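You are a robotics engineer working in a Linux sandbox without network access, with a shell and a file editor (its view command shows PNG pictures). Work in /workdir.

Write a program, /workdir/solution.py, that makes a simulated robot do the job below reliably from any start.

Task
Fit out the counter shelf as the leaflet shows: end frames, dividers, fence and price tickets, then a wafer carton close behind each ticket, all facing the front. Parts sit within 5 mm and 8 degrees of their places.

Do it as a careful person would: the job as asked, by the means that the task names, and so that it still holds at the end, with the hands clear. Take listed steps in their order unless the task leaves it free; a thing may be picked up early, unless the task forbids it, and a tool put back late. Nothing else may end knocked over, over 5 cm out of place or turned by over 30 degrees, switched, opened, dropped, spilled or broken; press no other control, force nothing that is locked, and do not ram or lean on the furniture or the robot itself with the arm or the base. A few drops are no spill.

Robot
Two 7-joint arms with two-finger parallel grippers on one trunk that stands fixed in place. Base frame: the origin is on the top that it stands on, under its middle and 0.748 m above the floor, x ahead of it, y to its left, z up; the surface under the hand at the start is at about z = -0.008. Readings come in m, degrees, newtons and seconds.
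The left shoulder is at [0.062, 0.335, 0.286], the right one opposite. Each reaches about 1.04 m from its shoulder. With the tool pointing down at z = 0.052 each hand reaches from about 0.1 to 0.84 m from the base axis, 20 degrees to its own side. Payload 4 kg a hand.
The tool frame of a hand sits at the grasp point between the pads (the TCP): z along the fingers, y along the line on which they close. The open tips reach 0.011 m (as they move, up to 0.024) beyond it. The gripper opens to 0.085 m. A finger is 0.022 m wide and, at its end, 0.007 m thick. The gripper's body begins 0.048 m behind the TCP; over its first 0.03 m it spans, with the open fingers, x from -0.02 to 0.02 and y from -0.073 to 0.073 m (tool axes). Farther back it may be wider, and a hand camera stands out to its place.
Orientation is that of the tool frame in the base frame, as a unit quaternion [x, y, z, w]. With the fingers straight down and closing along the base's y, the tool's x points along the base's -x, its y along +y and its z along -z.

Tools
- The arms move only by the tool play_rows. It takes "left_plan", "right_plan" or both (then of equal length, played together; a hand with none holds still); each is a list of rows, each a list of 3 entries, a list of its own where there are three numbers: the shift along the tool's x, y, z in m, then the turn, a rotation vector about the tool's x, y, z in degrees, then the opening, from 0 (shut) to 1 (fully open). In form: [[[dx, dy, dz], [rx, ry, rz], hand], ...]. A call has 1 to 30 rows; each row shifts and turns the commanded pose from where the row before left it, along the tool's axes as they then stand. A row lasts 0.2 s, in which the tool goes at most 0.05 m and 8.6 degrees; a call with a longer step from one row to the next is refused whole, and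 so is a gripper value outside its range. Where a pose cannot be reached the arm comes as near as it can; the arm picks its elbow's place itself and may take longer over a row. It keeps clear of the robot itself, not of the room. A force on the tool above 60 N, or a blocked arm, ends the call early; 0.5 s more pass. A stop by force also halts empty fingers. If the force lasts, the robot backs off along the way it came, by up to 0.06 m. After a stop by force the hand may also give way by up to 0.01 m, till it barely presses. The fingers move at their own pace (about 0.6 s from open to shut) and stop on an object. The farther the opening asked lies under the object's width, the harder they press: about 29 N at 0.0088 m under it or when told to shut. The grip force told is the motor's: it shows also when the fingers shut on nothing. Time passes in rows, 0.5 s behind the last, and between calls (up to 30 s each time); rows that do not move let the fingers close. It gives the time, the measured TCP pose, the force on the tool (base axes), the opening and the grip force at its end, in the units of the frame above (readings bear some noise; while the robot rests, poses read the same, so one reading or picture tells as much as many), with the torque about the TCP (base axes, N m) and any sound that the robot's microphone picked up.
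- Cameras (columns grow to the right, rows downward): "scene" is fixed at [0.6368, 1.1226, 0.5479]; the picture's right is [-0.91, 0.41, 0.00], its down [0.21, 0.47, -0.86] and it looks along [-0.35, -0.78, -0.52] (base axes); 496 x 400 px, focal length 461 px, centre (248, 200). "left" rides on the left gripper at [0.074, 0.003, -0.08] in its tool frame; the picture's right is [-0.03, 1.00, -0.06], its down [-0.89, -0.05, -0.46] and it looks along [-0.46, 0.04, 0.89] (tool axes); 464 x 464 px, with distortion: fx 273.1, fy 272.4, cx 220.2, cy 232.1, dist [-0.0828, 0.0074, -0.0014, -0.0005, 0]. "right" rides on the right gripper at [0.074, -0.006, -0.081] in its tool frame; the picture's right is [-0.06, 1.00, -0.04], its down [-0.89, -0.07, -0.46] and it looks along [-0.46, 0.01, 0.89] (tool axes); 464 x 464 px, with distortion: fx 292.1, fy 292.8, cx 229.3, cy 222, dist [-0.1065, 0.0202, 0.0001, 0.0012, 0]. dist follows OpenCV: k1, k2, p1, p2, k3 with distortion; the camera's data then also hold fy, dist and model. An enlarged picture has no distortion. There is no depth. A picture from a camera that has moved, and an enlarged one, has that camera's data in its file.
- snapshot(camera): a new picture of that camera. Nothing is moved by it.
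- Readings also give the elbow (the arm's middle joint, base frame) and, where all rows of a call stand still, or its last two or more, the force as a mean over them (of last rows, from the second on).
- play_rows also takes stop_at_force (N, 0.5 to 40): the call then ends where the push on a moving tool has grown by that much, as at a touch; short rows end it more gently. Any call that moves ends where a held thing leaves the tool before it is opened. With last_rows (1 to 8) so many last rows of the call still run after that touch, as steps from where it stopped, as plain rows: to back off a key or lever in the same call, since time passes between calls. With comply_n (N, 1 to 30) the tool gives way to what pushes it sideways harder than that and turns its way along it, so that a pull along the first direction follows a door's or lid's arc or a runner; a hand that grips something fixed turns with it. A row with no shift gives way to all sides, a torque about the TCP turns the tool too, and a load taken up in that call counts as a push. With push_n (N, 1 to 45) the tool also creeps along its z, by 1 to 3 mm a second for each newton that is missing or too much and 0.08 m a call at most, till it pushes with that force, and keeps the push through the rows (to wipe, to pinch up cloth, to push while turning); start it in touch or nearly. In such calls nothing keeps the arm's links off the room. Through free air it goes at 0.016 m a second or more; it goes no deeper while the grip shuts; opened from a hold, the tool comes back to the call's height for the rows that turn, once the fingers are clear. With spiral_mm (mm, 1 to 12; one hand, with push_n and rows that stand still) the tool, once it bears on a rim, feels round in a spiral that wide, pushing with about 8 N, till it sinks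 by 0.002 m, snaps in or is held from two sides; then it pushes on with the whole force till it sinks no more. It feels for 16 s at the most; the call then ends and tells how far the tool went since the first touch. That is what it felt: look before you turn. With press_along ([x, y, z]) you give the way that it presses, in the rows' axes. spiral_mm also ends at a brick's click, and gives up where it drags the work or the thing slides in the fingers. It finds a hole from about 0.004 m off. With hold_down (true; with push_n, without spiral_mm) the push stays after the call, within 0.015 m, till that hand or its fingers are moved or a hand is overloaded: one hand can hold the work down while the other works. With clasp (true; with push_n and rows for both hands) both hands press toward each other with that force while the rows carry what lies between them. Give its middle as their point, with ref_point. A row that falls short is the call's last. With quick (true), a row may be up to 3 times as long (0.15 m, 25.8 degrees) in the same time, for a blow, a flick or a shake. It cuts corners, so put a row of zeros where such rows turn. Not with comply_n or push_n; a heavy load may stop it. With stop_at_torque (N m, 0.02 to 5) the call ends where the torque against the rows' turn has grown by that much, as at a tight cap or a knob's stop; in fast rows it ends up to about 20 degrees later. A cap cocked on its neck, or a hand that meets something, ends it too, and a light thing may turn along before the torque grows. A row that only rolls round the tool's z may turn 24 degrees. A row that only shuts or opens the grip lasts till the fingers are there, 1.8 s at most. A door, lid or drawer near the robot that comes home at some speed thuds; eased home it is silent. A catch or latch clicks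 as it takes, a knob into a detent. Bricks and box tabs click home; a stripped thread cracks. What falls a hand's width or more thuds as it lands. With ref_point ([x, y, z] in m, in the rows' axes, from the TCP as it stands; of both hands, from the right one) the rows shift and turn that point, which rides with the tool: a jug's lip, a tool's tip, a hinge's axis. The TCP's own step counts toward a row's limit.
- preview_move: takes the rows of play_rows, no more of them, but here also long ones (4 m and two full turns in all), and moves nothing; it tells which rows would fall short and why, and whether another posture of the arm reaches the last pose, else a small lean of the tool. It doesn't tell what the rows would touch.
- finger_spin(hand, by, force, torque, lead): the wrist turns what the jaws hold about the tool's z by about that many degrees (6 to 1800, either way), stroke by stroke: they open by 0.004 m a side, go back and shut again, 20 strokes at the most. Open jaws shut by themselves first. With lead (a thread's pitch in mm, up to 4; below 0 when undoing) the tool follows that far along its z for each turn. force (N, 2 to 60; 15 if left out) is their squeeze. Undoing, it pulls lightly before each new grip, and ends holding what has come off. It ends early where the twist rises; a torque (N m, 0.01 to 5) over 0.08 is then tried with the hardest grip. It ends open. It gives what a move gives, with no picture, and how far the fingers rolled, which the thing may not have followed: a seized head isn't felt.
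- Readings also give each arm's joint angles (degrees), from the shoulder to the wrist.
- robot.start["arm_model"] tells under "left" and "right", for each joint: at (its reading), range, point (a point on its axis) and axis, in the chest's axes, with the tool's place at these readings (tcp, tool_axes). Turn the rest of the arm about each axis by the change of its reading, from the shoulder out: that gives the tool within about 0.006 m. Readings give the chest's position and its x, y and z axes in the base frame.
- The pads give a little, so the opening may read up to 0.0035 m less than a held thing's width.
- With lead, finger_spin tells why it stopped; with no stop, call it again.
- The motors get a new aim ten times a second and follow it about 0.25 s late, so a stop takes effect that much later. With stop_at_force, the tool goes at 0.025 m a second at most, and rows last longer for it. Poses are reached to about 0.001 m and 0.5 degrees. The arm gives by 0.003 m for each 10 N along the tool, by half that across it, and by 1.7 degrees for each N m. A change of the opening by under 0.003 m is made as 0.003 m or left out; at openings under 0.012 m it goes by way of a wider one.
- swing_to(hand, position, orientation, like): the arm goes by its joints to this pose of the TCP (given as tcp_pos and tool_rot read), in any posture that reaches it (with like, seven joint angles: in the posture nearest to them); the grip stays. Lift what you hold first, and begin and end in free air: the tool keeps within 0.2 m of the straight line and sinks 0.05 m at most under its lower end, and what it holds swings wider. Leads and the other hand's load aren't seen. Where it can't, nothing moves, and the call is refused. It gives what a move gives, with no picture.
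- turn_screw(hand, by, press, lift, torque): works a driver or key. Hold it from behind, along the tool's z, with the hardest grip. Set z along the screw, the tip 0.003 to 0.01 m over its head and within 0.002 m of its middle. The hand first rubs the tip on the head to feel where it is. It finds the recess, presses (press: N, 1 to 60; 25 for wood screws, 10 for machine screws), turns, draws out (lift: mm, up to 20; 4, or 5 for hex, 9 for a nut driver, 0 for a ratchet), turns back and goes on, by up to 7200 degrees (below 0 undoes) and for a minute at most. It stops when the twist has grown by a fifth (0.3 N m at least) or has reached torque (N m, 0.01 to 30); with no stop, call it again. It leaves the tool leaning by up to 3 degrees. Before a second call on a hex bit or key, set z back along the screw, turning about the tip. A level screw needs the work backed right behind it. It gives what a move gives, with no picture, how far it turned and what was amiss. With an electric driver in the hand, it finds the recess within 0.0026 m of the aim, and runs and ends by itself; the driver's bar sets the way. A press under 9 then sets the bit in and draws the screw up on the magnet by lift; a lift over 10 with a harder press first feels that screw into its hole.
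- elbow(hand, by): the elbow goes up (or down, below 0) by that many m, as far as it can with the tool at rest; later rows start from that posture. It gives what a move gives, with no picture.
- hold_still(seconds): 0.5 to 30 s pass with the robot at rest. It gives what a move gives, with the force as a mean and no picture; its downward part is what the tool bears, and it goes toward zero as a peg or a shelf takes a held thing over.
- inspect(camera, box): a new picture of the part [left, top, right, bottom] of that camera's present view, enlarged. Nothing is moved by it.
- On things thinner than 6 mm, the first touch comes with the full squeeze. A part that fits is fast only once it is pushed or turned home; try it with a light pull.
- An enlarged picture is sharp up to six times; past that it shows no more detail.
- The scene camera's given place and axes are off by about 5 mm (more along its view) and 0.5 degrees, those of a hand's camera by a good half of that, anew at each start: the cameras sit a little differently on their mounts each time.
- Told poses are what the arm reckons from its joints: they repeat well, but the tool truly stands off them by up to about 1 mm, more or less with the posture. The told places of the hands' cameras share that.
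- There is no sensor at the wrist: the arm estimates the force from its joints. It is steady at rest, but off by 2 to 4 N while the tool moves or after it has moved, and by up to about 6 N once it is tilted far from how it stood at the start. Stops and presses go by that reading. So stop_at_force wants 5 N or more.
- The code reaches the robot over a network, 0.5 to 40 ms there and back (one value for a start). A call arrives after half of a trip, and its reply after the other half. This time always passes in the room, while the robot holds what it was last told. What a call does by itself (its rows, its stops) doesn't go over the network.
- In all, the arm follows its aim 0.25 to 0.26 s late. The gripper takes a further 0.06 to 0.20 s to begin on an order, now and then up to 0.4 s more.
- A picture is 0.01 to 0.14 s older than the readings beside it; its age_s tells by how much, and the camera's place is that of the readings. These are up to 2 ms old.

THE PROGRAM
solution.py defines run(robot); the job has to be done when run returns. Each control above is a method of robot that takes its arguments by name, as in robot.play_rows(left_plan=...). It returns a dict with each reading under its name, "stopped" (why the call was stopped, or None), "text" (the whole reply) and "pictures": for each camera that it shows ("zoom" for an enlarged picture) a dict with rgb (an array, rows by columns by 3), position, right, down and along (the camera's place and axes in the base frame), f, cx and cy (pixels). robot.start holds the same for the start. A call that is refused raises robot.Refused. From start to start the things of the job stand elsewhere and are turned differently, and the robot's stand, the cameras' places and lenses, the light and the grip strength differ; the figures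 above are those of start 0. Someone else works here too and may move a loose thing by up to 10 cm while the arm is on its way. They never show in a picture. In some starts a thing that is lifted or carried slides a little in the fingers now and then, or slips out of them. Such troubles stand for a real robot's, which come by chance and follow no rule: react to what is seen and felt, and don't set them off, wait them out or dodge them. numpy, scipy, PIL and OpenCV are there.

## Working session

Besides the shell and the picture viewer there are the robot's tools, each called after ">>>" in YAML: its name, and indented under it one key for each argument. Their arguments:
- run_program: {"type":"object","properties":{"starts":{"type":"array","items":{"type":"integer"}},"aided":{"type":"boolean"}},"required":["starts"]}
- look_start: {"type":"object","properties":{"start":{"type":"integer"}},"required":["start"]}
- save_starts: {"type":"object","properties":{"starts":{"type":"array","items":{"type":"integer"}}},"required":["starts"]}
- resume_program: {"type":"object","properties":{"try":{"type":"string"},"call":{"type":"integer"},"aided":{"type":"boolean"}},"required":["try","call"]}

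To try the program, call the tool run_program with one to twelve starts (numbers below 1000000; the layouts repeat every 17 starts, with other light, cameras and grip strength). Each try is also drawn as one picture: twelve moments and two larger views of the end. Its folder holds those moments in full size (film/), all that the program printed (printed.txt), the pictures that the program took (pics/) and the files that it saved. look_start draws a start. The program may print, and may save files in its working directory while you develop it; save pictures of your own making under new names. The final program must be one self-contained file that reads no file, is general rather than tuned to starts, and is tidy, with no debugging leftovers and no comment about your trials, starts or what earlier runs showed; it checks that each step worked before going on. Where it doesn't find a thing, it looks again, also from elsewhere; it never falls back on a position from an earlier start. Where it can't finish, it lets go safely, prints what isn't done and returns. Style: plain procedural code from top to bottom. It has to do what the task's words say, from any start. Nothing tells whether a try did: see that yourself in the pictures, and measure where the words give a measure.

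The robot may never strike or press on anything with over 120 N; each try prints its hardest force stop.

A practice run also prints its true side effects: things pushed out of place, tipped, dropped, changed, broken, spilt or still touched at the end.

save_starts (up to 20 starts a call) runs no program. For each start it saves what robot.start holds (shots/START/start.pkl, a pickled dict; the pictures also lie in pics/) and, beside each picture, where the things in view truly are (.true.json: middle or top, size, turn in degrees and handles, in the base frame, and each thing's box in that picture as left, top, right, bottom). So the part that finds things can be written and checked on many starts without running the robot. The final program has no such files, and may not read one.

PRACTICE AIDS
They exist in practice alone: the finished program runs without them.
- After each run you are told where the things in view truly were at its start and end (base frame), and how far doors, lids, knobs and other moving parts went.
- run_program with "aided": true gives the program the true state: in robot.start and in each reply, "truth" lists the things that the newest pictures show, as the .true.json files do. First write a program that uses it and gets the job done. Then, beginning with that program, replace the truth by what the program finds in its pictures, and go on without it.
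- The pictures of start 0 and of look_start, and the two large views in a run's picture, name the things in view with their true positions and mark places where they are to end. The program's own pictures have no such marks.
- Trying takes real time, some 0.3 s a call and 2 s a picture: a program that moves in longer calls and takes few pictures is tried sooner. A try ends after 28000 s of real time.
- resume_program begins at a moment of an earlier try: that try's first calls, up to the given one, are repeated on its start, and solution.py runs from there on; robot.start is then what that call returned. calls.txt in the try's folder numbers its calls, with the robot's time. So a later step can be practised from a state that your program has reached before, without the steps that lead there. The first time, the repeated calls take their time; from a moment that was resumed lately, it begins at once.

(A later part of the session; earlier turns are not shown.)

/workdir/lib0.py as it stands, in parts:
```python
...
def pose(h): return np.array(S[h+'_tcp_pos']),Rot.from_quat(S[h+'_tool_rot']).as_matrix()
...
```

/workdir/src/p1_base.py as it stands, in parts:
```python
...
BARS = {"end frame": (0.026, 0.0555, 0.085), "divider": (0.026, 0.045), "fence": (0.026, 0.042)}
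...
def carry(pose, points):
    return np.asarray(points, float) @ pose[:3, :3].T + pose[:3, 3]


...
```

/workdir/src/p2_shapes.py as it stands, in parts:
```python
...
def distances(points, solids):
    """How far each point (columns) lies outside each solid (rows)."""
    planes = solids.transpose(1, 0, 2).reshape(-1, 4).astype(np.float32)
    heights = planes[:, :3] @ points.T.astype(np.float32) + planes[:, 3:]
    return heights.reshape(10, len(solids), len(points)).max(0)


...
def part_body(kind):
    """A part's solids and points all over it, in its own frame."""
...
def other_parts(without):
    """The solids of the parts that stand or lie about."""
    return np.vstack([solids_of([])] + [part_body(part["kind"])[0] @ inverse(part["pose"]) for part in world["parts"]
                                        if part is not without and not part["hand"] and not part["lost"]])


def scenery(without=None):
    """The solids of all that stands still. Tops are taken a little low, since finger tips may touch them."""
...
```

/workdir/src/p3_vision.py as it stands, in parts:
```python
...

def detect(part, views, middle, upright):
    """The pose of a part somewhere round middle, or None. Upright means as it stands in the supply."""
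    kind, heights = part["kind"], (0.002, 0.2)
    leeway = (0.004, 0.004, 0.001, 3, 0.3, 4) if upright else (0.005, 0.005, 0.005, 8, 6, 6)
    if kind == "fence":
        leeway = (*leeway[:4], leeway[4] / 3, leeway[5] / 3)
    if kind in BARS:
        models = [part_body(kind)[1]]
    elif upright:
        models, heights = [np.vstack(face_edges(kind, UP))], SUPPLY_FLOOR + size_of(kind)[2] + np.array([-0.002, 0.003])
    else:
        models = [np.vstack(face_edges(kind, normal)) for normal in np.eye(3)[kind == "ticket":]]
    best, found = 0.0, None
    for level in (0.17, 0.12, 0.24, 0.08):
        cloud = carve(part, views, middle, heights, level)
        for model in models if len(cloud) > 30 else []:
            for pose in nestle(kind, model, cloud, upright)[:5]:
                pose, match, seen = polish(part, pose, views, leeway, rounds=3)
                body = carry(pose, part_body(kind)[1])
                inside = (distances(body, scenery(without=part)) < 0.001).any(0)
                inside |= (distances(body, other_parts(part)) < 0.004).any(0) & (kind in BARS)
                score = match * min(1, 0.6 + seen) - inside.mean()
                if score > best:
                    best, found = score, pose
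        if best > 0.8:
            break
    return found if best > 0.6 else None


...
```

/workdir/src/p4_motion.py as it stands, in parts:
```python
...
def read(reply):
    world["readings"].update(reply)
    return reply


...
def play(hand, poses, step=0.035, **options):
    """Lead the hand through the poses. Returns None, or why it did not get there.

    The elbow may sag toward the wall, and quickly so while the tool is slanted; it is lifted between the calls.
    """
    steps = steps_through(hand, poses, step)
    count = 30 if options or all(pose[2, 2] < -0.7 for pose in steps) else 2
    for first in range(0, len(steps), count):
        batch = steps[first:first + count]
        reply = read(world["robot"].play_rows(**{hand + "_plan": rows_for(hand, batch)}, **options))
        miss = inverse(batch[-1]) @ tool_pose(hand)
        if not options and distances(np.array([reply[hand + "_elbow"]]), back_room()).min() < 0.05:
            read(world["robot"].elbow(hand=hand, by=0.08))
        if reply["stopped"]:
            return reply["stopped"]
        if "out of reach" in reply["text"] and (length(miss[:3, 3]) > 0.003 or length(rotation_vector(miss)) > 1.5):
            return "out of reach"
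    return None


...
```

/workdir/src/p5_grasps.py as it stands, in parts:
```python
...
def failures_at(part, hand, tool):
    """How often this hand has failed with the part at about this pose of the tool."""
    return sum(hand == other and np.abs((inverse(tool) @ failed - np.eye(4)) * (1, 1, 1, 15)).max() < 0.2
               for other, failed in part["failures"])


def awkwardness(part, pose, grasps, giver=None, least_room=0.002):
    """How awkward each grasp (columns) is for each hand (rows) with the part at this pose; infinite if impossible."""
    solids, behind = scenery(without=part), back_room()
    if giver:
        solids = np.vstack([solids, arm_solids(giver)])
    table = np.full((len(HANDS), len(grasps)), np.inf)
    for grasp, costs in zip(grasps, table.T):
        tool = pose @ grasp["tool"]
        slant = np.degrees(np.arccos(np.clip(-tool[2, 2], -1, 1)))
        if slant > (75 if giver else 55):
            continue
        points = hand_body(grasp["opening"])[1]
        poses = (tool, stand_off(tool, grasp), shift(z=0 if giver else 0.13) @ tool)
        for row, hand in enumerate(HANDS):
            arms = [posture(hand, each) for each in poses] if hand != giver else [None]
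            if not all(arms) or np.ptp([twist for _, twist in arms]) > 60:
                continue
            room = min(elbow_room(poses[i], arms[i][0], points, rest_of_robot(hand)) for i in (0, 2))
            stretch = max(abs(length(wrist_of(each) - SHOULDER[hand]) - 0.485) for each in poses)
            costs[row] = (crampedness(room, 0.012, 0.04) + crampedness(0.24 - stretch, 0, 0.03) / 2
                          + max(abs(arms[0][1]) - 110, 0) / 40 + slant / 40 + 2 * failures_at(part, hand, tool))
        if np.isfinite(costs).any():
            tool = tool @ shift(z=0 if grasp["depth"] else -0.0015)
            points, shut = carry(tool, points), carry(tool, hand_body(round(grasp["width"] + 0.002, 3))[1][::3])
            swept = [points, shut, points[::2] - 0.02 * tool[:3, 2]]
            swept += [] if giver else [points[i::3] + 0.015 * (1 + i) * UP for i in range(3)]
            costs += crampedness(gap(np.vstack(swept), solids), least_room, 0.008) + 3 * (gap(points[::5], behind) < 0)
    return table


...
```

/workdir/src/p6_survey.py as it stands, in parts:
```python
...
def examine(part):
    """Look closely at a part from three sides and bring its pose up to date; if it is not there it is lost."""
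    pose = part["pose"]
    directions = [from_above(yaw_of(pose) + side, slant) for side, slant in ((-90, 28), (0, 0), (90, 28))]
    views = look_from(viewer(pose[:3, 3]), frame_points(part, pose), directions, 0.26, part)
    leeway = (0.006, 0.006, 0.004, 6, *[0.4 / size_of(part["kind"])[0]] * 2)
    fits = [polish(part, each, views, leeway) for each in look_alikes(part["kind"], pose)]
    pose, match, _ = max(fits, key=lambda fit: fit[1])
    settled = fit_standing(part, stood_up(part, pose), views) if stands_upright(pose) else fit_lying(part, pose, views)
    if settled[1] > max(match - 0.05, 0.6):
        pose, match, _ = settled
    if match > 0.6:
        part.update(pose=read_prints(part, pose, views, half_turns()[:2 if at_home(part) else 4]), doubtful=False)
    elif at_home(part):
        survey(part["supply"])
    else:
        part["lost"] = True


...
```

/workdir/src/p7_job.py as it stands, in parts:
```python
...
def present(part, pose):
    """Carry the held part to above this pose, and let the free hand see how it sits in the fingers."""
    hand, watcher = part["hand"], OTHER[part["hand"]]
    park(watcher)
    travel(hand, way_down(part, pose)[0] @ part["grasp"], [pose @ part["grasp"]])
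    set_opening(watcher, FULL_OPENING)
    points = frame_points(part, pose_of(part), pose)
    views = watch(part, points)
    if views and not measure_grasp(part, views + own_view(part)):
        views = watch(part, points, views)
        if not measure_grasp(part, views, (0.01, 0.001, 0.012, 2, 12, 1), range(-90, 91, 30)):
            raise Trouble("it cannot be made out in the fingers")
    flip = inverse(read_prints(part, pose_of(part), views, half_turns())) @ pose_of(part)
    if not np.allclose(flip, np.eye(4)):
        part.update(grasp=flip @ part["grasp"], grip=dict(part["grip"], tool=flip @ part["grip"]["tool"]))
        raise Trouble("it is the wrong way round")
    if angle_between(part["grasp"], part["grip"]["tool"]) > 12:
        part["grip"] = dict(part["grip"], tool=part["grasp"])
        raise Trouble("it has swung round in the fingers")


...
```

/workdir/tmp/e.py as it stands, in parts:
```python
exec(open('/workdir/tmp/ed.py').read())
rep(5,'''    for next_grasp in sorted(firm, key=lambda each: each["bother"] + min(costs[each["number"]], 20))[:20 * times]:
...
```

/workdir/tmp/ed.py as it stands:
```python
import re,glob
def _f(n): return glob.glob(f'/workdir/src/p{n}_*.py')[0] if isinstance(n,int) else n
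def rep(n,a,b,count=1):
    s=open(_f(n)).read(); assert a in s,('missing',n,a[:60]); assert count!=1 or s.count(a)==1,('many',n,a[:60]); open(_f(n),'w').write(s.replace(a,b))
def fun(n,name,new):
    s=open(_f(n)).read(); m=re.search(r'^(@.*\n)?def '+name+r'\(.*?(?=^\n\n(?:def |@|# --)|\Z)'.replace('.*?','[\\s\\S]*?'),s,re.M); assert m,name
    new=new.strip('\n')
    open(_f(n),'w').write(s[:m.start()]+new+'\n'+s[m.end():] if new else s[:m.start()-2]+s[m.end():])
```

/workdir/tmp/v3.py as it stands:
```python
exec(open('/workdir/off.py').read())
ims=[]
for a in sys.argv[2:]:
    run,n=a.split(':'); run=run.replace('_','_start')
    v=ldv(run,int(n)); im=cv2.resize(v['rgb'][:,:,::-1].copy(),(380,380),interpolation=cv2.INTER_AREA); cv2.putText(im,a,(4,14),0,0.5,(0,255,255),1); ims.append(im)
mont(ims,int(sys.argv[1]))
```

```bash
cd /workdir; cat tmp/lg.sh; cat tmp/ep.sh; ls -d runs/030* tries/030* 2>/dev/null | head -20; cat src/dev.py | head -111
```

```text
#!/bin/bash
# usage: lg.sh run from to
awk -v a=${2:-0} -v b=${3:-99999} '{t=substr($0,2); t=t+0; if (t>=a && t<=b) print}' /workdir/runs/$1/log.txt | sed -e 's/stopped in row.*changed by as.*//' -e 's/  */ /g' -e 's/\[ /[/g' -e 's/ \]/]/g' -e 's/measure_grasp/mg/' -e 's/array//' | cut -c1-170
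#!/bin/bash
# episodes: compact story without normal steps
for r in /workdir/runs/$1*; do echo "== $(basename $r)"; grep -E "INJECT|PRINT|hand_over|search_for [a-z]|drag |lay_aside [a-z]|ELBOW|GONE|take |set_down|blocked|limit" $r/log.txt | grep -v "  fit\|stop.*as muc" | awk -v a=${2:-0} -v b=${3:-99999} '{t=substr($0,2)+0; if (t>=a && t<=b) print}' | sed -E -e 's/^\[ *([0-9]+)\.[0-9] v([0-9]+)\] *(INJECT)/\n\1v\2 \3/' -e 's/^\[[^]]*\] *//' -e 's/ +/ /g' -e 's/stopped in row [0-9]+ \([a-z ]*\): //' -e 's/; the comm.*//' -e 's/PRINT The [a-z ]*: /!/' -e 's/PRINT The [a-z ]* slipped.*/!SLIP/' -e 's/end frame/E/; s/divider/D/; s/([a-z])[a-z]* ticket/\1T/; s/([a-z])[a-z]* carton/\1C/; s/left/L/; s/right/R/; s/INJECT.*/DROP/; s/ELBOW.*/ELB/; s/ ?\[.*//; s/search_for.*/srch/; s/set_down/sd/; s/hand_over/ho/; s/take/tk/; s/ $//' | grep -v "^!dropped\|^ELB\|^stop . tk\|^SHELF" | cut -c1-34 | tr '\n' ';' | sed -e 's/;;/\n/g' -E -e 's/tk ([A-Za-z]+);sd \1 [LR];/\1 /g'; echo; done
runs/030_start2007
runs/030_start2008
runs/030_start2009
runs/030_start2010
runs/030_start2011
runs/030_start2012
runs/030_start2013
runs/030_start2014
runs/030_start2015
runs/030_start2016


# ---- development wrapper
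import pickle as _pk, time as _tm, traceback as _tb, copy as _cp, sys as _sys, builtins as _bi
np.set_printoptions(precision=4,suppress=True,linewidth=170)
_n=[0]; _truth={}; _LIMIT=1900
class _Proxy:
    def __init__(s,r): s._r=r; s.start=r.start; s.Refused=r.Refused
    def __getattr__(s,k):
        f=getattr(s._r,k)
        def g(**a):
            out=f(**a)
            if k in('snapshot','inspect') and out.get('truth'):
                t=out['truth']; _truth['things']=t['things'] if isinstance(t,dict) else t
            if k=='swing_to':
                with open('moves.txt','a') as fh: _bi.print('[%5.1f] SWING'%out['time'],a['hand'],world['readings'][a['hand']+'_joint angles'],out[a['hand']+'_joint angles'],out['stopped'],file=fh)
                if out['stopped']: log('   SWING stop',out['stopped'][:80])
            if k=='elbow': log('   ELBOW',a['hand'],world['readings'][a['hand']+'_elbow'],out[a['hand']+'_elbow'],(1000*np.subtract(out[a['hand']+'_tcp_pos'],world['readings'][a['hand']+'_tcp_pos'])).round(1),out['stopped'])
            return out
        return g
_look=look
def look(hand,points=None):
    v=_look(hand,points); _n[0]+=1
    w={k:x for k,x in world.items() if k not in('robot','lens','readings','memo')}
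    w['readings']={k:x for k,x in world['readings'].items() if k not in('pictures','truth')}
    if 'lens' in world: w['lens']={h:dict(l,maps={},rgb=np.zeros((464,1,1),np.uint8)) for h,l in world['lens'].items()}
    _pk.dump((dict(v,maps={},truth=_truth.get('things')),w),open('v%03d.pk'%_n[0],'wb')); v['n']=_n[0]
    return v
def log(*a):
    with open('log.txt','a') as f: _bi.print('[%5.1f v%d]'%(world['readings']['time'],_n[0]),*a,file=f)
def print(*a):
    log('PRINT',*a); _bi.print(*a)
_play=play
def play(hand,poses,step=0.035,**o):
    if world['readings']['time']>_LIMIT: raise RuntimeError('dev time limit')
    why=_play(hand,poses,step,**o); r=world['readings']
    if not poses: return why
    with open('moves.txt','a') as f:
        arm=posture(hand,tool_pose(hand))
        _bi.print('[%5.1f v%d]'%(r['time'],_n[0]),hand[0],[hand_numbers(p).round(3).tolist() for p in poses],'miss',((inverse(poses[-1])@tool_pose(hand))[:3,3]*1000).round(1),'q',r[hand+'_joint angles'],'model',arm and (round(arm[1]),round(1000*length(arm[0]-r[hand+'_elbow']))),'w',r[hand+'_grip_width'],r[hand+'_grip_force'],'F',r[hand+'_contact_force'],why and why[:90],[l for l in r['text'].split('\n') if 'heard' in l],file=f)
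    heard=[l for l in r['text'].split('\n') if 'heard' in l]
    if why or heard: log('   stop',hand,_sys._getframe(2).f_code.co_name,'short',(1000*(poses[-1]-tool_pose(hand))[:3,3]).round(1),'F',r[hand+'_contact_force'],why and why[:70],*heard)
    return why
def in_reach(hand,poses):
    rows=rows_for(hand,steps_through(hand,poses,step=0.3,swing=50))
    try: t=world["robot"].preview_move(**{hand+"_plan":rows})["text"]
    except world["robot"].Refused as e: t='fall short REFUSED '+str(e)
    if 'fall short' in t:
        with open('refused.txt','a') as f: _bi.print(_n[0],hand,len(rows),[hand_numbers(p).round(3).tolist() for p in [tool_pose(hand)]+list(poses)],t[:260].replace('\n',' '),file=f)
    return 'fall short' not in t
def _err(part,pose):
    m=middle_of(part['kind'],pose); c=[t for t in _truth.get('things',[]) if part['kind'] in t['name']]
    if not c: return ''
    t=min(c,key=lambda t:length(t['centre']-m[:3,3]))
    return 'TRUE %s yaw %d tilt %d/%d'%((1000*carry(inverse(m),t['centre'])).round(1),wrapped(t['yaw']-yaw_of(pose)),t['tilt'],np.degrees(np.arccos(np.clip(pose[2,2],-1,1))).round())
_polish=polish
def polish(part,pose,views,*a,**k):
    P,m,s=_polish(part,pose,views,*a,**k); fr=_sys._getframe(1); who=fr.f_code.co_name
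    if who in('fit_standing','fit_lying'): who='f'+who[4]+':'+fr.f_back.f_code.co_name
    if who not in('detect','fs:survey'):
        d=inverse(middle_of(part['kind'],pose))@middle_of(part['kind'],P)
        log('   fit',who,name_of(part) if 'review' in who else '','m %.2f s %.2f'%(m,s),(1000*d[:3,3]).round(1),rotation_vector(d).round(1),_err(part,P))
    return P,m,s
_drift=shelf_drift
def shelf_drift(views):
    d=_drift(views); log('   drift',[len(find_rims(v,0.005)[0]) for v in views],None if d is None else ((1000*d[:2,3]).round(1),round(float(yaw_of(d)),2))); return d
def _wrap(name):
    f=globals()[name]
    def g(part,*a):
        log(name,name_of(part),part['hand'] or '',*[(1000*carry(inverse(world['shelf']),p[:3,3])).round() for p in a]); f(part,*a)
        if name=='take': h=part['hand']; log('   took',h,hand_numbers(tool_pose(h))[3:].round(),'depth',part['grip']['depth'],'w %.4f/%.4f'%(grip_width(h),part['grip']['width']),world['readings'][h+'_grip_force'])
    globals()[name]=g
for _k in('take','set_down','hand_over','examine','search_for','lay_aside','drag'): _wrap(_k)
_sl=slide_insert
def slide_insert(d):
    log('slide',d); _sl(d); log('   slid',round(world['insert drawn out'],4))
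_gone=shelf_is_gone
def shelf_is_gone(views):
    g=_gone(views)
    if g: log('   SHELF GONE',len(views))
    return g
_sv=survey
def survey(s):
    log('survey',s); _sv(s); log('   surveyed',[name_of(p) for p in world['parts'] if p['supply']==s and (p['lost'] or p['doubtful'])])
_co=close_gently
def close_gently(hand,width):
    t=world['readings']['time']; _co(hand,width)
    log('   closed in %.1f s, under %.1f, read %.1f, F %.1f'%(world['readings']['time']-t,1000*(width-world['opening'][hand]),1000*(width-grip_width(hand)),grip_force(hand)))
_lower=lower
def lower(part,poses,slack):
    ok=_lower(part,poses,slack); d=inverse(poses[-1])@pose_of(part)
    if not ok: log('   rim',(1000*d[:3,3]).round(1),rotation_vector(d).round(1))
    return ok
_DROPS={}; _travel=travel
def travel(hand,goal,onward=()):
    part=held_by(hand); i=next((i for i,p in enumerate(world['parts']) if p is part),None)
    if _DROPS.get(i) and _sys._getframe(1).f_code.co_name=='present':
        f=_DROPS[i].pop(0); way=f is not None and way_to(hand,goal,onward)
        if way:
            steps=steps_through(hand,way,0.035); steps=steps+[steps[-1]]*2; k=min(int(f*(len(steps)-2)),27); rows=rows_for(hand,steps[:k+3])
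            for r in rows[k:]: r[2]=(part['grip']['width']+0.004)/FULL_OPENING
            read(world['robot'].play_rows(**{hand+'_plan':rows})); log('INJECT drop at row',k,'of',len(steps),(1000*carry(inverse(world['shelf']),pose_of(part)[:3,3])).round())
            play(hand,[tool_pose(hand)]*2); raise Trouble('dropped')
    _travel(hand,goal,onward)
_run=run
def run(robot):
    import os; _bi.print(os.getcwd(),file=open('cwd.txt','w'))
    try: _run(_Proxy(robot))
    except Exception: log(_tb.format_exc()); _bi.print(_tb.format_exc()[-60:])
    _Proxy(robot).snapshot(camera='scene'); _pk.dump(_truth.get('things'),open('endtruth.pk','wb'))
    log('END'); _pk.dump({k:world[k] for k in('shelf','scale','parts')},open('end.pk','wb'))
```

```bash
cd /workdir; grep -n "INJECT\|PRINT" runs/030_start2009/log.txt | tail -22 | cut -c1-120; grep -n "took" runs/030_start2009/log.txt | tail -8 | cut -c1-120
```

```text
159:[892.6 v152] PRINT The purple carton: it does not go in.
169:[923.7 v155] PRINT The purple carton: it cannot be made out in the fingers.
186:[984.2 v173] PRINT The purple carton: it does not go in.
196:[1014.0 v176] PRINT The purple carton: it cannot be made out in the fingers.
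214:[1086.0 v194] PRINT The purple carton: it does not go in.
225:[1171.8 v201] INJECT drop at row 2 of 9 [148. -47.  92.]
226:[1172.9 v201] PRINT The purple ticket: dropped.
227:[1172.9 v201] PRINT The purple ticket slipped out of the fingers.
271:[1406.3 v233] INJECT drop at row 8 of 33 [235. -11. 179.]
272:[1407.5 v233] PRINT The red ticket: dropped.
273:[1407.5 v233] PRINT The red ticket slipped out of the fingers.
313:[1652.2 v269] INJECT drop at row 13 of 21 [  0. -25. 150.]
314:[1653.4 v269] PRINT The fence: dropped.
315:[1653.4 v269] PRINT The fence slipped out of the fingers.
375:[1943.6 v310] PRINT The red carton: it does not go in.
385:[1962.6 v313] PRINT The red carton: it has swung round in the fingers.
407:[2065.9 v320] PRINT The red carton: it has swung round in the fingers.
435:[2207.5 v330] PRINT The red carton: it is the wrong way round.
457:[2334.7 v337] PRINT The red carton: it has swung round in the fingers.
489:[2425.2 v357] INJECT drop at row 12 of 35 [141.  35. 193.]
490:[2426.4 v357] PRINT The yellow carton: dropped.
492:[2426.4 v358] PRINT The yellow carton slipped out of the fingers.
333:[1748.9 v279]    took left [56. -0. -0.] depth 0.0 w 0.0360/0.0349 33.0
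344:[1803.9 v283]    took right [-180.   19.  -45.] depth 0.028 w 0.0036/0.0040 33.0
354:[1879.7 v292]    took left [-134.   -0.    0.] depth 0.028 w 0.0300/0.0302 1.9
397:[2032.6 v317]    took right [-89.  40.  -1.] depth 0.028 w 0.0300/0.0302 1.4
419:[2130.0 v324]    took left [90.  2. -1.] depth 0.028 w 0.0300/0.0302 2.8
432:[2189.0 v328]    took right [ 90. -35.  -0.] depth 0.02 w 0.0300/0.0302 2.7
447:[2288.3 v334]    took left [-89. -56.   2.] depth 0.028 w 0.0300/0.0302 2.0
487:[2418.2 v357]    took left [-133.   -0.    0.] depth 0.028 w 0.0300/0.0302 2.2
```

```bash
cd /workdir; sed -n 108,225p runs/030_start2009/log.txt | sed -e 's/stopped in row.*changed by as.*//' -e 's/  */ /g' -e 's/\[ /[/g' -e 's/ \]/]/g' -e 's/measure_grasp/mg/' | grep -v "drift" | cut -c1-135 | head -60
```

```text
[678.8 v109] fit fs:search_for m 0.02 s 0.92 [0.6 0.1 -0.2] [0. -0. 0.1] TRUE [75.7 -2.5 0.3] yaw -1 tilt 0/0
[678.8 v109] examine purple carton 
[710.9 v112] fit examine m 0.89 s 0.93 [1. 0.3 0.4] [-1.2 0. 0.8] TRUE [-0.6 -0.3 0.6] yaw 0 tilt 46/45
[710.9 v112] fit fl:examine m 0.25 s 0.94 [0.8 -1.9 -2.3] [0. 0. -0.7] TRUE [-1.3 1.2 2.6] yaw 1 tilt 46/0
[710.9 v112] take purple carton 
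[724.0 v113] fit take m 1.00 s 1.00 [-0.2 -0.2 0.1] [-0. 0. 0.] TRUE [-0.4 -0.2 0.5] yaw 0 tilt 46/45
[732.5 v113] closed in 4.3 s, under 1.0, read 0.2, F 1.8
[737.6 v113] took left [58. 45. -0.] depth 0.028 w 0.0616/0.0603 6.3
[737.6 v113] set_down purple carton left [-39. 68. 30.]
[753.5 v115] fit mg m 0.70 s 0.51 [0.8 -0.3 -14.] [1.3 -0.4 -0.1] TRUE [-5.9 -1.3 11.8] yaw 0 tilt 7/1
[758.5 v117] stop left lower short [0.2 -0.5 -32.5] F [-2.6, 2.1, -1.4] 
[758.5 v119] fit mg m 0.78 s 0.47 [0.2 1.5 -2.8] [0.4 -0. 0.] TRUE [-6.2 -2.1 14.3] yaw 0 tilt 8/0
[758.5 v119] rim [0.3 2.5 29.7] [0.4 0.1 -0.2]
[761.9 v119] stop left lower short [-0.8 0.5 -29.2] F [0.5, 1.9, -0.4] 
[761.9 v121] fit mg m 0.77 s 0.46 [0.1 1.2 -0.4] [0.2 0.1 -0.] TRUE [-6.5 -3.2 16.1] yaw 0 tilt 9/0
[761.9 v121] rim [-0.6 0. 28.8] [0. 0.3 -0.2]
[765.2 v121] stop left lower short [-0.5 -0.6 -27.6] F [0.7, 1.9, 1.0] 
[765.2 v123] fit mg m 0.79 s 0.47 [0.1 0.6 -0.1] [0.6 0.1 -0.] TRUE [-6.6 -3.1 15.5] yaw 0 tilt 8/1
[765.2 v123] rim [1.1 1.8 27.5] [0.9 -0. -0.2]
[768.8 v123] stop left lower short [-0. -0.5 -26.4] F [0.1, 3.3, -0.4] 
[768.8 v125] fit mg m 0.78 s 0.52 [0.1 1.1 0.5] [0.7 0. -0.] TRUE [-8.2 -3.9 17.] yaw 0 tilt 10/1
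[768.8 v125] rim [-0.4 1.8 27.] [0.6 0.4 0.2]
[795.1 v131] PRINT The purple carton: it does not go in.
[795.1 v131] set_down purple carton left [-39. 68. 30.]
[817.4 v133] fit mg m 0.46 s 0.53 [-0.2 1.7 0.] [0.7 0.4 -0.3] TRUE [-9. -4.5 16.9] yaw 0 tilt 10/1
[828.9 v134] fit mg m 0.00 s 0.00 [0. 0. 0.] [-0. 0. 0.] TRUE [-8.8 -41.3 60.5] yaw 0 tilt 10/90
[828.9 v134] fit mg m 0.00 s 0.00 [0. 0. 0.] [-0. 0. 0.] TRUE [-8.9 -37.1 39.7] yaw 0 tilt 10/60
[828.9 v134] fit mg m 0.20 s 0.83 [-2.6 -39.9 -12.9] [-28.3 1. -1.3] TRUE [-7.2 -2.8 40.2] yaw 0 tilt 10/2
[828.9 v134] fit mg m 0.40 s 0.76 [-16.2 -4.7 -17.7] [-1.8 11.6 -1.6] TRUE [-0.1 0.7 35.5] yaw 1 tilt 10/12
[828.9 v134] fit mg m 0.27 s 0.49 [-1.5 20.8 -0.7] [22. 0.4 -0.1] TRUE [-7.7 5.3 21.4] yaw 0 tilt 10/8
[828.9 v134] fit mg m 0.00 s 0.03 [-0.7 -68.4 -32.3] [-25.5 0.1 -0.7] TRUE [-9.5 62.8 104.9] yaw 0 tilt 10/85
[828.9 v134] fit mg m 0.14 s 0.18 [0.3 -9.7 7.2] [-8.1 0.4 0.9] TRUE [-8.9 42.9 54.6] yaw 0 tilt 10/98
[828.9 v134] PRINT The purple carton: it cannot be made out in the fingers.
[828.9 v134] set_down purple carton left [-39. 68. 30.]
[851.8 v136] fit mg m 0.71 s 0.50 [0.1 -1. 4.7] [1. 0.1 -0.2] TRUE [-7.8 -1.8 11.4] yaw 0 tilt 9/1
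[856.4 v138] stop left lower short [-0.5 0.2 -31.4] F [-0.4, 1.7, 2.0] 
[856.4 v140] fit mg m 0.74 s 0.47 [-0.2 1.5 -3.8] [0. 0.2 0.] TRUE [-8.1 -2.8 15.3] yaw 0 tilt 10/0
[856.4 v140] rim [-0.7 0.9 27.6] [-0. 0.4 -0.2]
[860.0 v140] stop left lower short [-0.7 -0.3 -27.1] F [-0.8, 3.1, 1.2] 
[860.0 v142] fit mg m 0.73 s 0.47 [-0. -0. 0.1] [0.1 0.1 -0.1] TRUE [-7.6 -2.6 15.8] yaw 0 tilt 10/0
[860.0 v142] rim [0.4 -1.1 27.2] [-0.2 0.1 -0.3]
[863.3 v142] stop left lower short [-0.4 0.1 -27.3] F [1.7, 1.9, 0.5] 
[863.3 v144] fit mg m 0.74 s 0.47 [0.1 0.6 0.9] [0.3 0. -0.] TRUE [-7.8 -2.9 14.8] yaw 0 tilt 10/1
[863.3 v144] rim [-0.3 0.8 28.2] [0.5 0.2 0.2]
[866.8 v144] stop left lower short [-0.4 -0.3 -27.6] F [1.2, 2.6, 1.4] 
[866.8 v146] fit mg m 0.71 s 0.47 [-0.1 0.8 0.2] [0.8 0.1 -0.1] TRUE [-7.9 -2.9 15.3] yaw 0 tilt 9/1
[866.8 v146] rim [0. 1.7 27.8] [0.9 0.2 0.1]
[892.6 v152] PRINT The purple carton: it does not go in.
[892.6 v152] set_down purple carton left [-39. 68. 30.]
[913.5 v154] fit mg m 0.43 s 0.58 [-0.1 1.9 -4.7] [-0.6 0.1 -0.3] TRUE [-8.4 -5. 19.6] yaw 0 tilt 10/0
[923.7 v155] fit mg m 0.13 s 0.24 [0.8 20.2 20.7] [17.7 -0.8 -1.9] TRUE [-6.6 -47.1 54.5] yaw 0 tilt 10/108
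[923.7 v155] fit mg m 0.00 s 0.00 [0. 0. -0.] [-0. -0. -0.] TRUE [-8.2 -36.7 37.6] yaw 0 tilt 10/60
[923.7 v155] fit mg m 0.21 s 0.52 [-1.3 -11.2 -6.4] [-5. 1.2 -2.7] TRUE [-7. -14.3 26.9] yaw 1 tilt 10/25
[923.7 v155] fit mg m 0.31 s 0.48 [-4.1 -9.9 4.7] [-5.9 3.2 -0.8] TRUE [-5. 5.9 10.8] yaw 1 tilt 10/7
[923.7 v155] fit mg m 0.28 s 0.51 [-1.7 16.8 -1.1] [18.2 0.7 0.4] TRUE [-7.1 7.4 19.] yaw 0 tilt 10/12
[923.7 v155] fit mg m 0.04 s 0.40 [-0.1 -14.1 -4.6] [-16. 0.2 -0.1] TRUE [-8.9 35.5 49.6] yaw 0 tilt 10/76
[923.7 v155] fit mg m 0.15 s 0.06 [0.8 -58.1 8.1] [-34. -0.5 -0.1] TRUE [-9.2 56.3 92.5] yaw 0 tilt 10/124
[923.7 v155] PRINT The purple carton: it cannot be made out in the fingers.
[923.7 v155] set_down purple carton left [-39. 68. 30.]
[944.0 v157] fit mg m 0.73 s 0.49 [0.3 -0.6 3.2] [0.6 -0.3 -0.1] TRUE [-7.7 -1.8 12.] yaw 0 tilt 9/1
```

```bash
cd /workdir; grep -n "INJECT" runs/030_start2014/log.txt | head -2 | cut -c1-100; n=$(grep -n "INJECT" runs/030_start2014/log.txt | head -1 | cut -d: -f1); sed -n "$n,$((n+32))p" runs/030_start2014/log.txt | sed -e 's/stopped in row.*changed by as.*//' -e 's/  */ /g' -e 's/\[ /[/g' -e 's/ \]/]/g' -e 's/measure_grasp/mg/' | grep -v "drift" | cut -c1-135; grep -n "def other_parts" -A12 src/p2_shapes.py; grep -n "def scenery" -A22 src/p2_shapes.py; grep -n "HAND_OVER\|EXTRA_CARRY" src/p1_base.py
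```

```text
37:[291.3 v53] INJECT drop at row 10 of 21 [-66.  56. 174.]
178:[1157.6 v170] INJECT drop at row 23 of 31 [ 39. -53. 157.]
[291.3 v53] INJECT drop at row 10 of 21 [-66. 56. 174.]
[292.4 v53] PRINT The divider: dropped.
[292.4 v53] PRINT The divider slipped out of the fingers.
[292.4 v53] search_for divider 
[322.1 v59] fit fs:search_for m 0.19 s 0.88 [-0.5 2.1 -0.4] [-6.1 0.1 0.6] TRUE [0.4 71.9 10.3] yaw 179 tilt 4/6
[322.1 v59] fit fs:search_for m 0.12 s 0.88 [-0.8 2. -0.5] [-2.1 0. 0.4] TRUE [1. 149.4 8.1] yaw 179 tilt 4/2
[322.1 v59] examine divider 
[348.6 v62] fit examine m 0.96 s 0.77 [0.1 -0.8 -1.8] [-0.1 0.2 -0.3] TRUE [-0.4 1.9 1.8] yaw 179 tilt 25/24
[348.6 v62] fit fl:examine m 0.58 s 0.83 [0. -5.7 -1.6] [0. -0. -0.] TRUE [-0.4 6.7 4.] yaw 179 tilt 25/0
[348.6 v62] take divider 
[356.2 v63] fit take m 0.94 s 0.60 [-0.9 -0.8 0.7] [0. -0.3 -0.2] TRUE [0.5 2.7 1.1] yaw -179 tilt 25/24
[357.5 v63] stop left take short [-7.2 -26.1 -35.9] F [-0.9, -1.4, 0.1] 
[359.0 v63] PRINT The divider: the fingers did not get hold of it.
[359.0 v63] examine divider 
[375.1 v66] fit examine m 0.95 s 0.77 [-0.1 0. 0.3] [-0. 0.1 -0.1] TRUE [-0.3 1.9 1.5] yaw 179 tilt 25/24
[375.1 v66] fit fl:examine m 0.58 s 0.82 [-0.4 -5.7 -1.8] [-0. 0. 0.1] TRUE [0.2 6.8 4.] yaw 179 tilt 25/0
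[375.1 v66] take divider 
[375.1 v66] drag divider 
[400.6 v66] stop left drag short [-0.3 -1.7 -3.1] F [1.3, 2.1, 0.7] 
[408.6 v66] PRINT The divider: no hand could get at it.
[408.6 v66] examine divider 
[430.2 v69] fit examine m 0.18 s 0.92 [18.8 9.3 -3.8] [-1.7 -1.5 5.5] TRUE [33.9 -64.4 28.3] yaw 157 tilt 4/22
[430.2 v69] fit fl:examine m 0.17 s 0.90 [1.4 1.5 3.8] [-0. -0. 1.5] TRUE [29.7 -73. 0.3] yaw 155 tilt 4/0
[430.2 v69] search_for divider 
[460.0 v75] fit fs:search_for m 0.15 s 0.70 [-1. -0.4 -0.2] [0.8 0.1 0.2] TRUE [0.5 75.1 1.4] yaw 179 tilt 4/1
[519.1 v81] fit fs:search_for m 0.19 s 0.91 [-1.4 -0.6 -0.2] [0.8 -0.1 0.2] TRUE [0.8 75.4 1.4] yaw -179 tilt 4/1
[519.1 v81] fit fs:search_for m 0.16 s 0.89 [-1. -1.5 -0.6] [2.2 0. 0.4] TRUE [1.1 153.1 -3.2] yaw 179 tilt 4/2
[557.9 v87] fit fs:search_for m 0.12 s 0.95 [-0.5 -0.2 -0.7] [1.3 -0.1 -0.] TRUE [0.6 58.3 -2.5] yaw 179 tilt 5/4
[600.8 v93] fit fs:search_for m 0.11 s 0.96 [-0.3 0.8 0.] [-0.8 0. -0.2] TRUE [0.2 57.3 -1.1] yaw 179 tilt 5/2
[600.8 v93] examine divider 
[630.5 v96] fit examine m 0.53 s 0.97 [3.2 13.5 -10.7] [-17.8 2.4 0.3] TRUE [-116.9 -101.5 -21.6] yaw -90 tilt 5/4
[630.5 v96] fit fs:examine m 0.88 s 0.86 [0.8 0.2 -1.7] [-1.4 0. 0.] TRUE [-117.8 -98.8 1.1] yaw -90 tilt 5/1
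[630.5 v96] take divider 
168:def other_parts(without):
169-    """The solids of the parts that stand or lie about."""
170-    return np.vstack([solids_of([])] + [part_body(part["kind"])[0] @ inverse(part["pose"]) for part in world["parts"]
171-                                        if part is not without and not part["hand"] and not part["lost"]])
172-
173-
174-def scenery(without=None):
175-    """The solids of all that stands still. Tops are taken a little low, since finger tips may touch them."""
176-    robot = [column(hand, 0.052) for hand in HANDS]
177-    robot += [rod((0, 0, -0.01), (0, 0, 0.08), 0.05), rod((-0.08, 0, 0.115), (0.06, 0, 0.115), 0.025), rod(*POLE, 0.025)]
178-    solids = [solids_of([brick((-2, 2), (-2, 2), (-1, world["counter"] - 0.002))] + robot + [*supply_prisms()])]
179-    if world["shelf"] is not None:
180-        solids.append(shelf_solids())
174:def scenery(without=None):
175-    """The solids of all that stands still. Tops are taken a little low, since finger tips may touch them."""
176-    robot = [column(hand, 0.052) for hand in HANDS]
177-    robot += [rod((0, 0, -0.01), (0, 0, 0.08), 0.05), rod((-0.08, 0, 0.115), (0.06, 0, 0.115), 0.025), rod(*POLE, 0.025)]
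178-    solids = [solids_of([brick((-2, 2), (-2, 2), (-1, world["counter"] - 0.002))] + robot + [*supply_prisms()])]
179-    if world["shelf"] is not None:
180-        solids.append(shelf_solids())
181-    return np.vstack(solids + [other_parts(without)])
182-
183-
184-def back_room():
185-    """The room that belongs to the leaflet and to the wall, behind the site where the shelf was first seen."""
186-    wall = solids_of([brick((0.46, 1), (-2, 2), (-1, 2))]) @ turn("z", 45)
187-    if world["site"] is None:
188-        return wall
189-    slope = np.array([[(x, y, z) for y, z in ((0.17, 0), (0.35, 0.27), (0.6, 0.27), (0.6, 0))] for x in (-0.35, 0.4)])
190-    return np.vstack([wall, solids_of([slope]) @ inverse(world["site"])])
191-
192-
193-def wrist_of(pose):
194-    return pose[:3, 3] - WRIST_BEHIND_TCP * pose[:3, 2]
195-
196-
48:EXTRA_CARRY, HAND_OVER = 4, 16
```

```bash
cd /workdir; cat > tmp/e1.py <<'EOF'
exec(open('/workdir/tmp/ed.py').read())
rep(3,'''def detect(part, views, middle, upright):''','''def share_of_others(part, pose):
    """The share of a wire part at this pose that runs along other parts, whose wires look just the same."""
    body = carry(pose, part_body(part["kind"])[1])
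    return (part["kind"] in BARS) * (distances(body, other_parts(part)) < 0.004).any(0).mean()


def detect(part, views, middle, upright):''')
rep(3,'''                body = carry(pose, part_body(kind)[1])
                inside = (distances(body, scenery(without=part)) < 0.001).any(0)
                inside |= (distances(body, other_parts(part)) < 0.004).any(0) & (kind in BARS)
                score = match * min(1, 0.6 + seen) - inside.mean()
''','''                inside = (distances(carry(pose, part_body(kind)[1]), scenery(without=part)) < 0.001).any(0)
                score = match * min(1, 0.6 + seen) - max(inside.mean(), share_of_others(part, pose))
''')
rep(6,'''    if match > 0.6:
        part.update(pose=read_prints''','''    if match > 0.6 and share_of_others(part, pose) < 0.4:
        part.update(pose=read_prints''')
rep(4,"all(pose[2, 2] < -0.7 for pose in steps)","all(pose[2, 2] < -0.79 for pose in steps)")
rep(5,"slant / 40 + 2 * failures_at(part, hand, tool))","slant / 40 + 2 * failures_at(part, hand, tool) ** 2)")
rep(7,"(0.01, 0.001, 0.012, 2, 12, 1)","(0.01, 0.002, 0.012, 4, 12, 1)")
EOF
python3 tmp/e1.py
show(){ grep -n "v$2\]\|v$3\]" runs/$1/log.txt | head -1 | cut -d: -f1; }
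for spec in "030_start2008 190" "030_start2013 232" "030_start2014 196"; do set -- $spec; echo "== $1"; n=$(awk -v v=$2 '{split($0,a,"v"); split(a[2],b,"]"); if (b[1]+0>=v) {print NR; exit}}' runs/$1/log.txt); sed -n "$n,$((n+40))p" runs/$1/log.txt | sed -e 's/stopped in row.*changed by as.*//' -e 's/  */ /g' -e 's/\[ /[/g' -e 's/ \]/]/g' -e 's/measure_grasp/mg/' | grep -v "drift\|fl:exam\|\] examine\|\] take" | cut -c1-125 | head -15; done
```

```text
== 030_start2008
[1253.6 v190] fit take m 1.00 s 1.00 [0.8 -0.5 0.2] [-0. 0.4 -0.] TRUE [-0.6 0.8 -0.2] yaw 0 tilt 67/66
[1256.6 v190] stop left take short [-0. -3. -6.3] F [1.6, -1.1, 1.0] 
[1261.5 v190] PRINT The yellow ticket: the fingers did not get hold of it.
[1282.7 v193] fit examine m 1.00 s 0.95 [0.3 -0.5 -1.] [-0.6 0.7 -0.] TRUE [-0. 0.4 0.1] yaw 0 tilt 68/67
[1302.0 v194] fit take m 1.00 s 1.00 [0.6 -0.2 0.1] [0. -0. -0.] TRUE [-0.6 0.7 0.] yaw 0 tilt 68/67
[1305.1 v194] stop left take short [0.5 -2.5 -6.5] F [0.2, -0.3, 2.3] 
[1309.7 v194] PRINT The yellow ticket: the fingers did not get hold of it.
[1331.2 v197] fit examine m 1.00 s 0.95 [-0.3 0.6 0.8] [0.2 0.4 0.2] TRUE [0.2 0.2 0.2] yaw 0 tilt 67/67
[1351.1 v198] fit take m 1.00 s 1.00 [0.7 -0.4 0.] [-0. 0.1 -0.] TRUE [-0.5 0.6 0.2] yaw 0 tilt 67/67
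[1354.1 v198] stop left take short [-0. -1.9 -6.6] F [1.3, -0.6, 2.8] 
[1358.8 v198] PRINT The yellow ticket: the fingers did not get hold of it.
[1380.1 v201] fit examine m 0.99 s 0.96 [-0. 0.1 0.8] [0.7 0.1 -0.4] TRUE [0.1 -0.4 0.8] yaw 0 tilt 67/66
[1400.0 v202] fit take m 1.00 s 1.00 [0.8 -0. 0.5] [0. 0.1 0.] TRUE [-0.7 -0.4 0.3] yaw 0 tilt 67/66
[1403.3 v202] stop left take short [-0.7 -3.2 -7.1] F [0.4, 0.6, 0.8] 
[1407.9 v202] PRINT The yellow ticket: the fingers did not get hold of it.
== 030_start2013
[2068.3 v232] fit take m 1.00 s 0.60 [-0.5 0.1 -0.7] [-0. 0. -0.] TRUE [0.1 1. 0.4] yaw -179 tilt 90/90
[2071.4 v232] stop left take short [-0.4 -4.3 -9.] F [-0.1, -1.3, 1.3] 
[2073.1 v232] stop left take short [0.7 -0.2 -0.5] F [0.4, 1.5, 0.4] stopped in row 2 (left hand): the held thing left the to
[2075.8 v232] PRINT The yellow ticket: the fingers did not get hold of it.
[2092.4 v235] fit examine m 1.00 s 0.91 [3.3 -0.1 1.5] [0.8 2.4 2.4] TRUE [0.3 0.7 -0.4] yaw 179 tilt 90/90
[2101.7 v236] fit take m 0.98 s 0.50 [-0.8 -0.1 -0.4] [0. 0.1 -0.] TRUE [1.1 0.8 -0.] yaw 179 tilt 90/90
[2104.7 v236] stop left take short [-2.1 -5.2 -10.2] F [1.0, -0.4, -0.3] 
[2106.2 v236] PRINT The yellow ticket: the fingers did not get hold of it.
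[2122.7 v239] fit examine m 0.99 s 0.92 [-0. -0.1 -0.2] [0.2 0. -0.1] TRUE [0.3 0.8 -0.2] yaw 179 tilt 90/90
[2134.2 v240] fit take m 1.00 s 0.50 [-0.8 -0.1 -1.] [-0. -0.1 0.] TRUE [1.1 0.9 0.8] yaw 179 tilt 90/90
[2137.0 v240] stop left take short [-2.2 -4.4 -9.9] F [-0.8, 0.8, 0.8] 
[2138.5 v240] PRINT The yellow ticket: the fingers did not get hold of it.
[2155.5 v243] fit examine m 1.00 s 0.92 [-0.4 -0.5 0.3] [-0.1 0.1 -0.8] TRUE [0.7 1.3 -0.4] yaw 179 tilt 90/90
[2164.7 v244] fit take m 1.00 s 0.50 [-0.3 0.1 -1.4] [-0. 0.2 0.] TRUE [0.9 1.2 1.] yaw 179 tilt 90/90
[2167.5 v244] stop left take short [-2.2 -5.1 -9.8] F [0.1, -0.3, 1.2] 
== 030_start2014
[1375.8 v196] fit take m 0.71 s 0.62 [-0.2 0.8 0.6] [-0. 0.2 0.] TRUE [1.3 -1.9 0.1] yaw 0 tilt 67/66
[1377.7 v196] stop left take short [5. 10.5 -27.9] F [3.8, 0.0, 1.3] 
[1379.3 v196] PRINT The green ticket: the fingers did not get hold of it.
[1395.5 v199] fit examine m 0.92 s 0.99 [0.1 -0.2 -0.] [0.2 -0.1 0.2] TRUE [1. -0.8 0.7] yaw 0 tilt 66/66
[1403.1 v200] fit take m 0.80 s 0.85 [-1.5 1.6 0.6] [0. 0.3 -0.] TRUE [2.5 -2.5 0.1] yaw 0 tilt 66/66
[1405.0 v200] stop left take short [-3.2 14.5 -30.6] F [0.5, -0.5, 0.1] 
[1406.7 v200] PRINT The green ticket: the fingers did not get hold of it.
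[1422.6 v203] fit examine m 0.92 s 0.99 [-0.2 0.1 -0.] [-0.1 0.1 0.3] TRUE [1.2 -1. 0.7] yaw 0 tilt 66/66
[1430.1 v204] fit take m 0.75 s 0.59 [-0.1 1. 0.4] [0. 0.1 0.] TRUE [1.3 -1.9 0.3] yaw 0 tilt 66/66
[1432.1 v204] stop left take short [4.8 11.4 -28.] F [2.4, -1.2, 0.8] 
[1433.6 v204] PRINT The green ticket: the fingers did not get hold of it.
[1449.5 v207] fit examine m 0.92 s 0.99 [0.1 -0. 0.1] [-0.1 0.2 0.2] TRUE [1.1 -0.9 0.6] yaw 0 tilt 66/66
[1457.0 v208] fit take m 0.69 s 0.62 [-0.4 1. 0.6] [0. 0.1 0.] TRUE [1.4 -1.9 -0.] yaw 0 tilt 66/66
[1459.2 v208] stop left take short [3.4 11.5 -27.3] F [0.8, -0.1, 3.3] 
[1460.7 v208] PRINT The green ticket: the fingers did not get hold of it.
```

```bash
cd /workdir; cat tmp/mv.sh; bash tmp/mv.sh 030_start2008 1253 1262 | cut -c1-200; bash tmp/mv.sh 030_start2013 2068 2076 | cut -c1-200;  bash tmp/mv.sh 030_start2013 2101 2107 | cut -c1-200; grep -n "PINCH_DEPTH\|^SIZE" -A1 src/p1_base.py; python3 tmp/v3.py 3 030_2008:190 030_2013:236 030_2014:196 030_2008:191 030_2013:234 030_2014:198
```

```text
#!/bin/bash
awk -v a=$2 -v b=$3 '{t=substr($0,2)+0; if (t>=a && t<=b) print}' /workdir/runs/$1/moves.txt | sed -e 's/\[\[.*\], \[/[/' -e 's/miss.*model [^w]*w/w/' -e 's/stopped in row//' -e 's/None \[\]//' -e 's/, / /g' -e 's/(left hand)//; s/(right hand)//' | cut -c1-130
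[1256.6 v190] l [[0.392 0.408 0.05 175.599 -0.055 23.681]] w 0.0553 0.0 F [1.6 -1.1 1.0]  12 : the force on the tool changed by as
[1257.3 v190] l [[0.392 0.411 0.056 175.893 0.037 23.563]] w 0.0553 0.0 F [0.7 0.3 0.8] 
[1258.6 v190] l [0.392 0.411 0.056 175.43 0.012 23.452]] w 0.0384 0.0 F [1.8 1.5 2.9] 
[1259.7 v190] l [0.393 0.412 0.058 175.405 0.134 23.447]] w 0.0553 0.1 F [0.9 1.0 -0.2] 
[1261.5 v190] l [[0.393 0.42 0.074 175.426 0.031 23.9]] w 0.0553 0.0 F [1.6 -0.3 0.2] 
[2071.4 v232] l [[0.26 0.232 0.047 124.593 12.889 21.414]] w 0.0684 0.1 F [-0.1 -1.3 1.3]  13 : the force on the tool changed by a
[2072.1 v232] l [[0.261 0.237 0.057 124.643 12.739 21.115]] w 0.0684 0.0 F [0.1 -1.0 -0.7] 
[2073.1 v232] l [0.262 0.237 0.057 124.762 12.62 21.19]] w 0.0505 0.4 F [0.4 1.5 0.4]  2 : the held thing left the tool; the comma
[2074.2 v232] l [0.262 0.237 0.057 124.749 12.725 21.136]] w 0.0684 0.2 F [0.6 0.5 -1.7] 
[2075.8 v232] l [[0.265 0.245 0.075 124.762 12.62 21.19]] w 0.0684 0.0 F [0.2 0.2 -1.4] 
[2104.7 v236] l [[0.259 0.229 0.047 127.288 12.666 23.796]] w 0.0684 0.1 F [1.0 -0.4 -0.3]  12 : the force on the tool changed by 
[2106.2 v236] l [[0.265 0.242 0.075 127.312 12.391 23.715]] w 0.0684 0.1 F [-0.1 -1.0 -1.0] 
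26:SIZE = {"end frame": (0.104, 0.004, 0.102), "divider": (0.104, 0.004, 0.062),
27-        "fence": (0.3, 0.004, 0.059), "ticket": (0.06, 0.003, 0.05), "carton": (0.06, 0.03, 0.125)}
--
43:FULL_OPENING, PINCH_DEPTH = 0.085, 0.006
44-PARKING = {"left": (0.22, 0.6, 0.34, 50), "right": (0.3, -0.1, 0.37, 45)}
```

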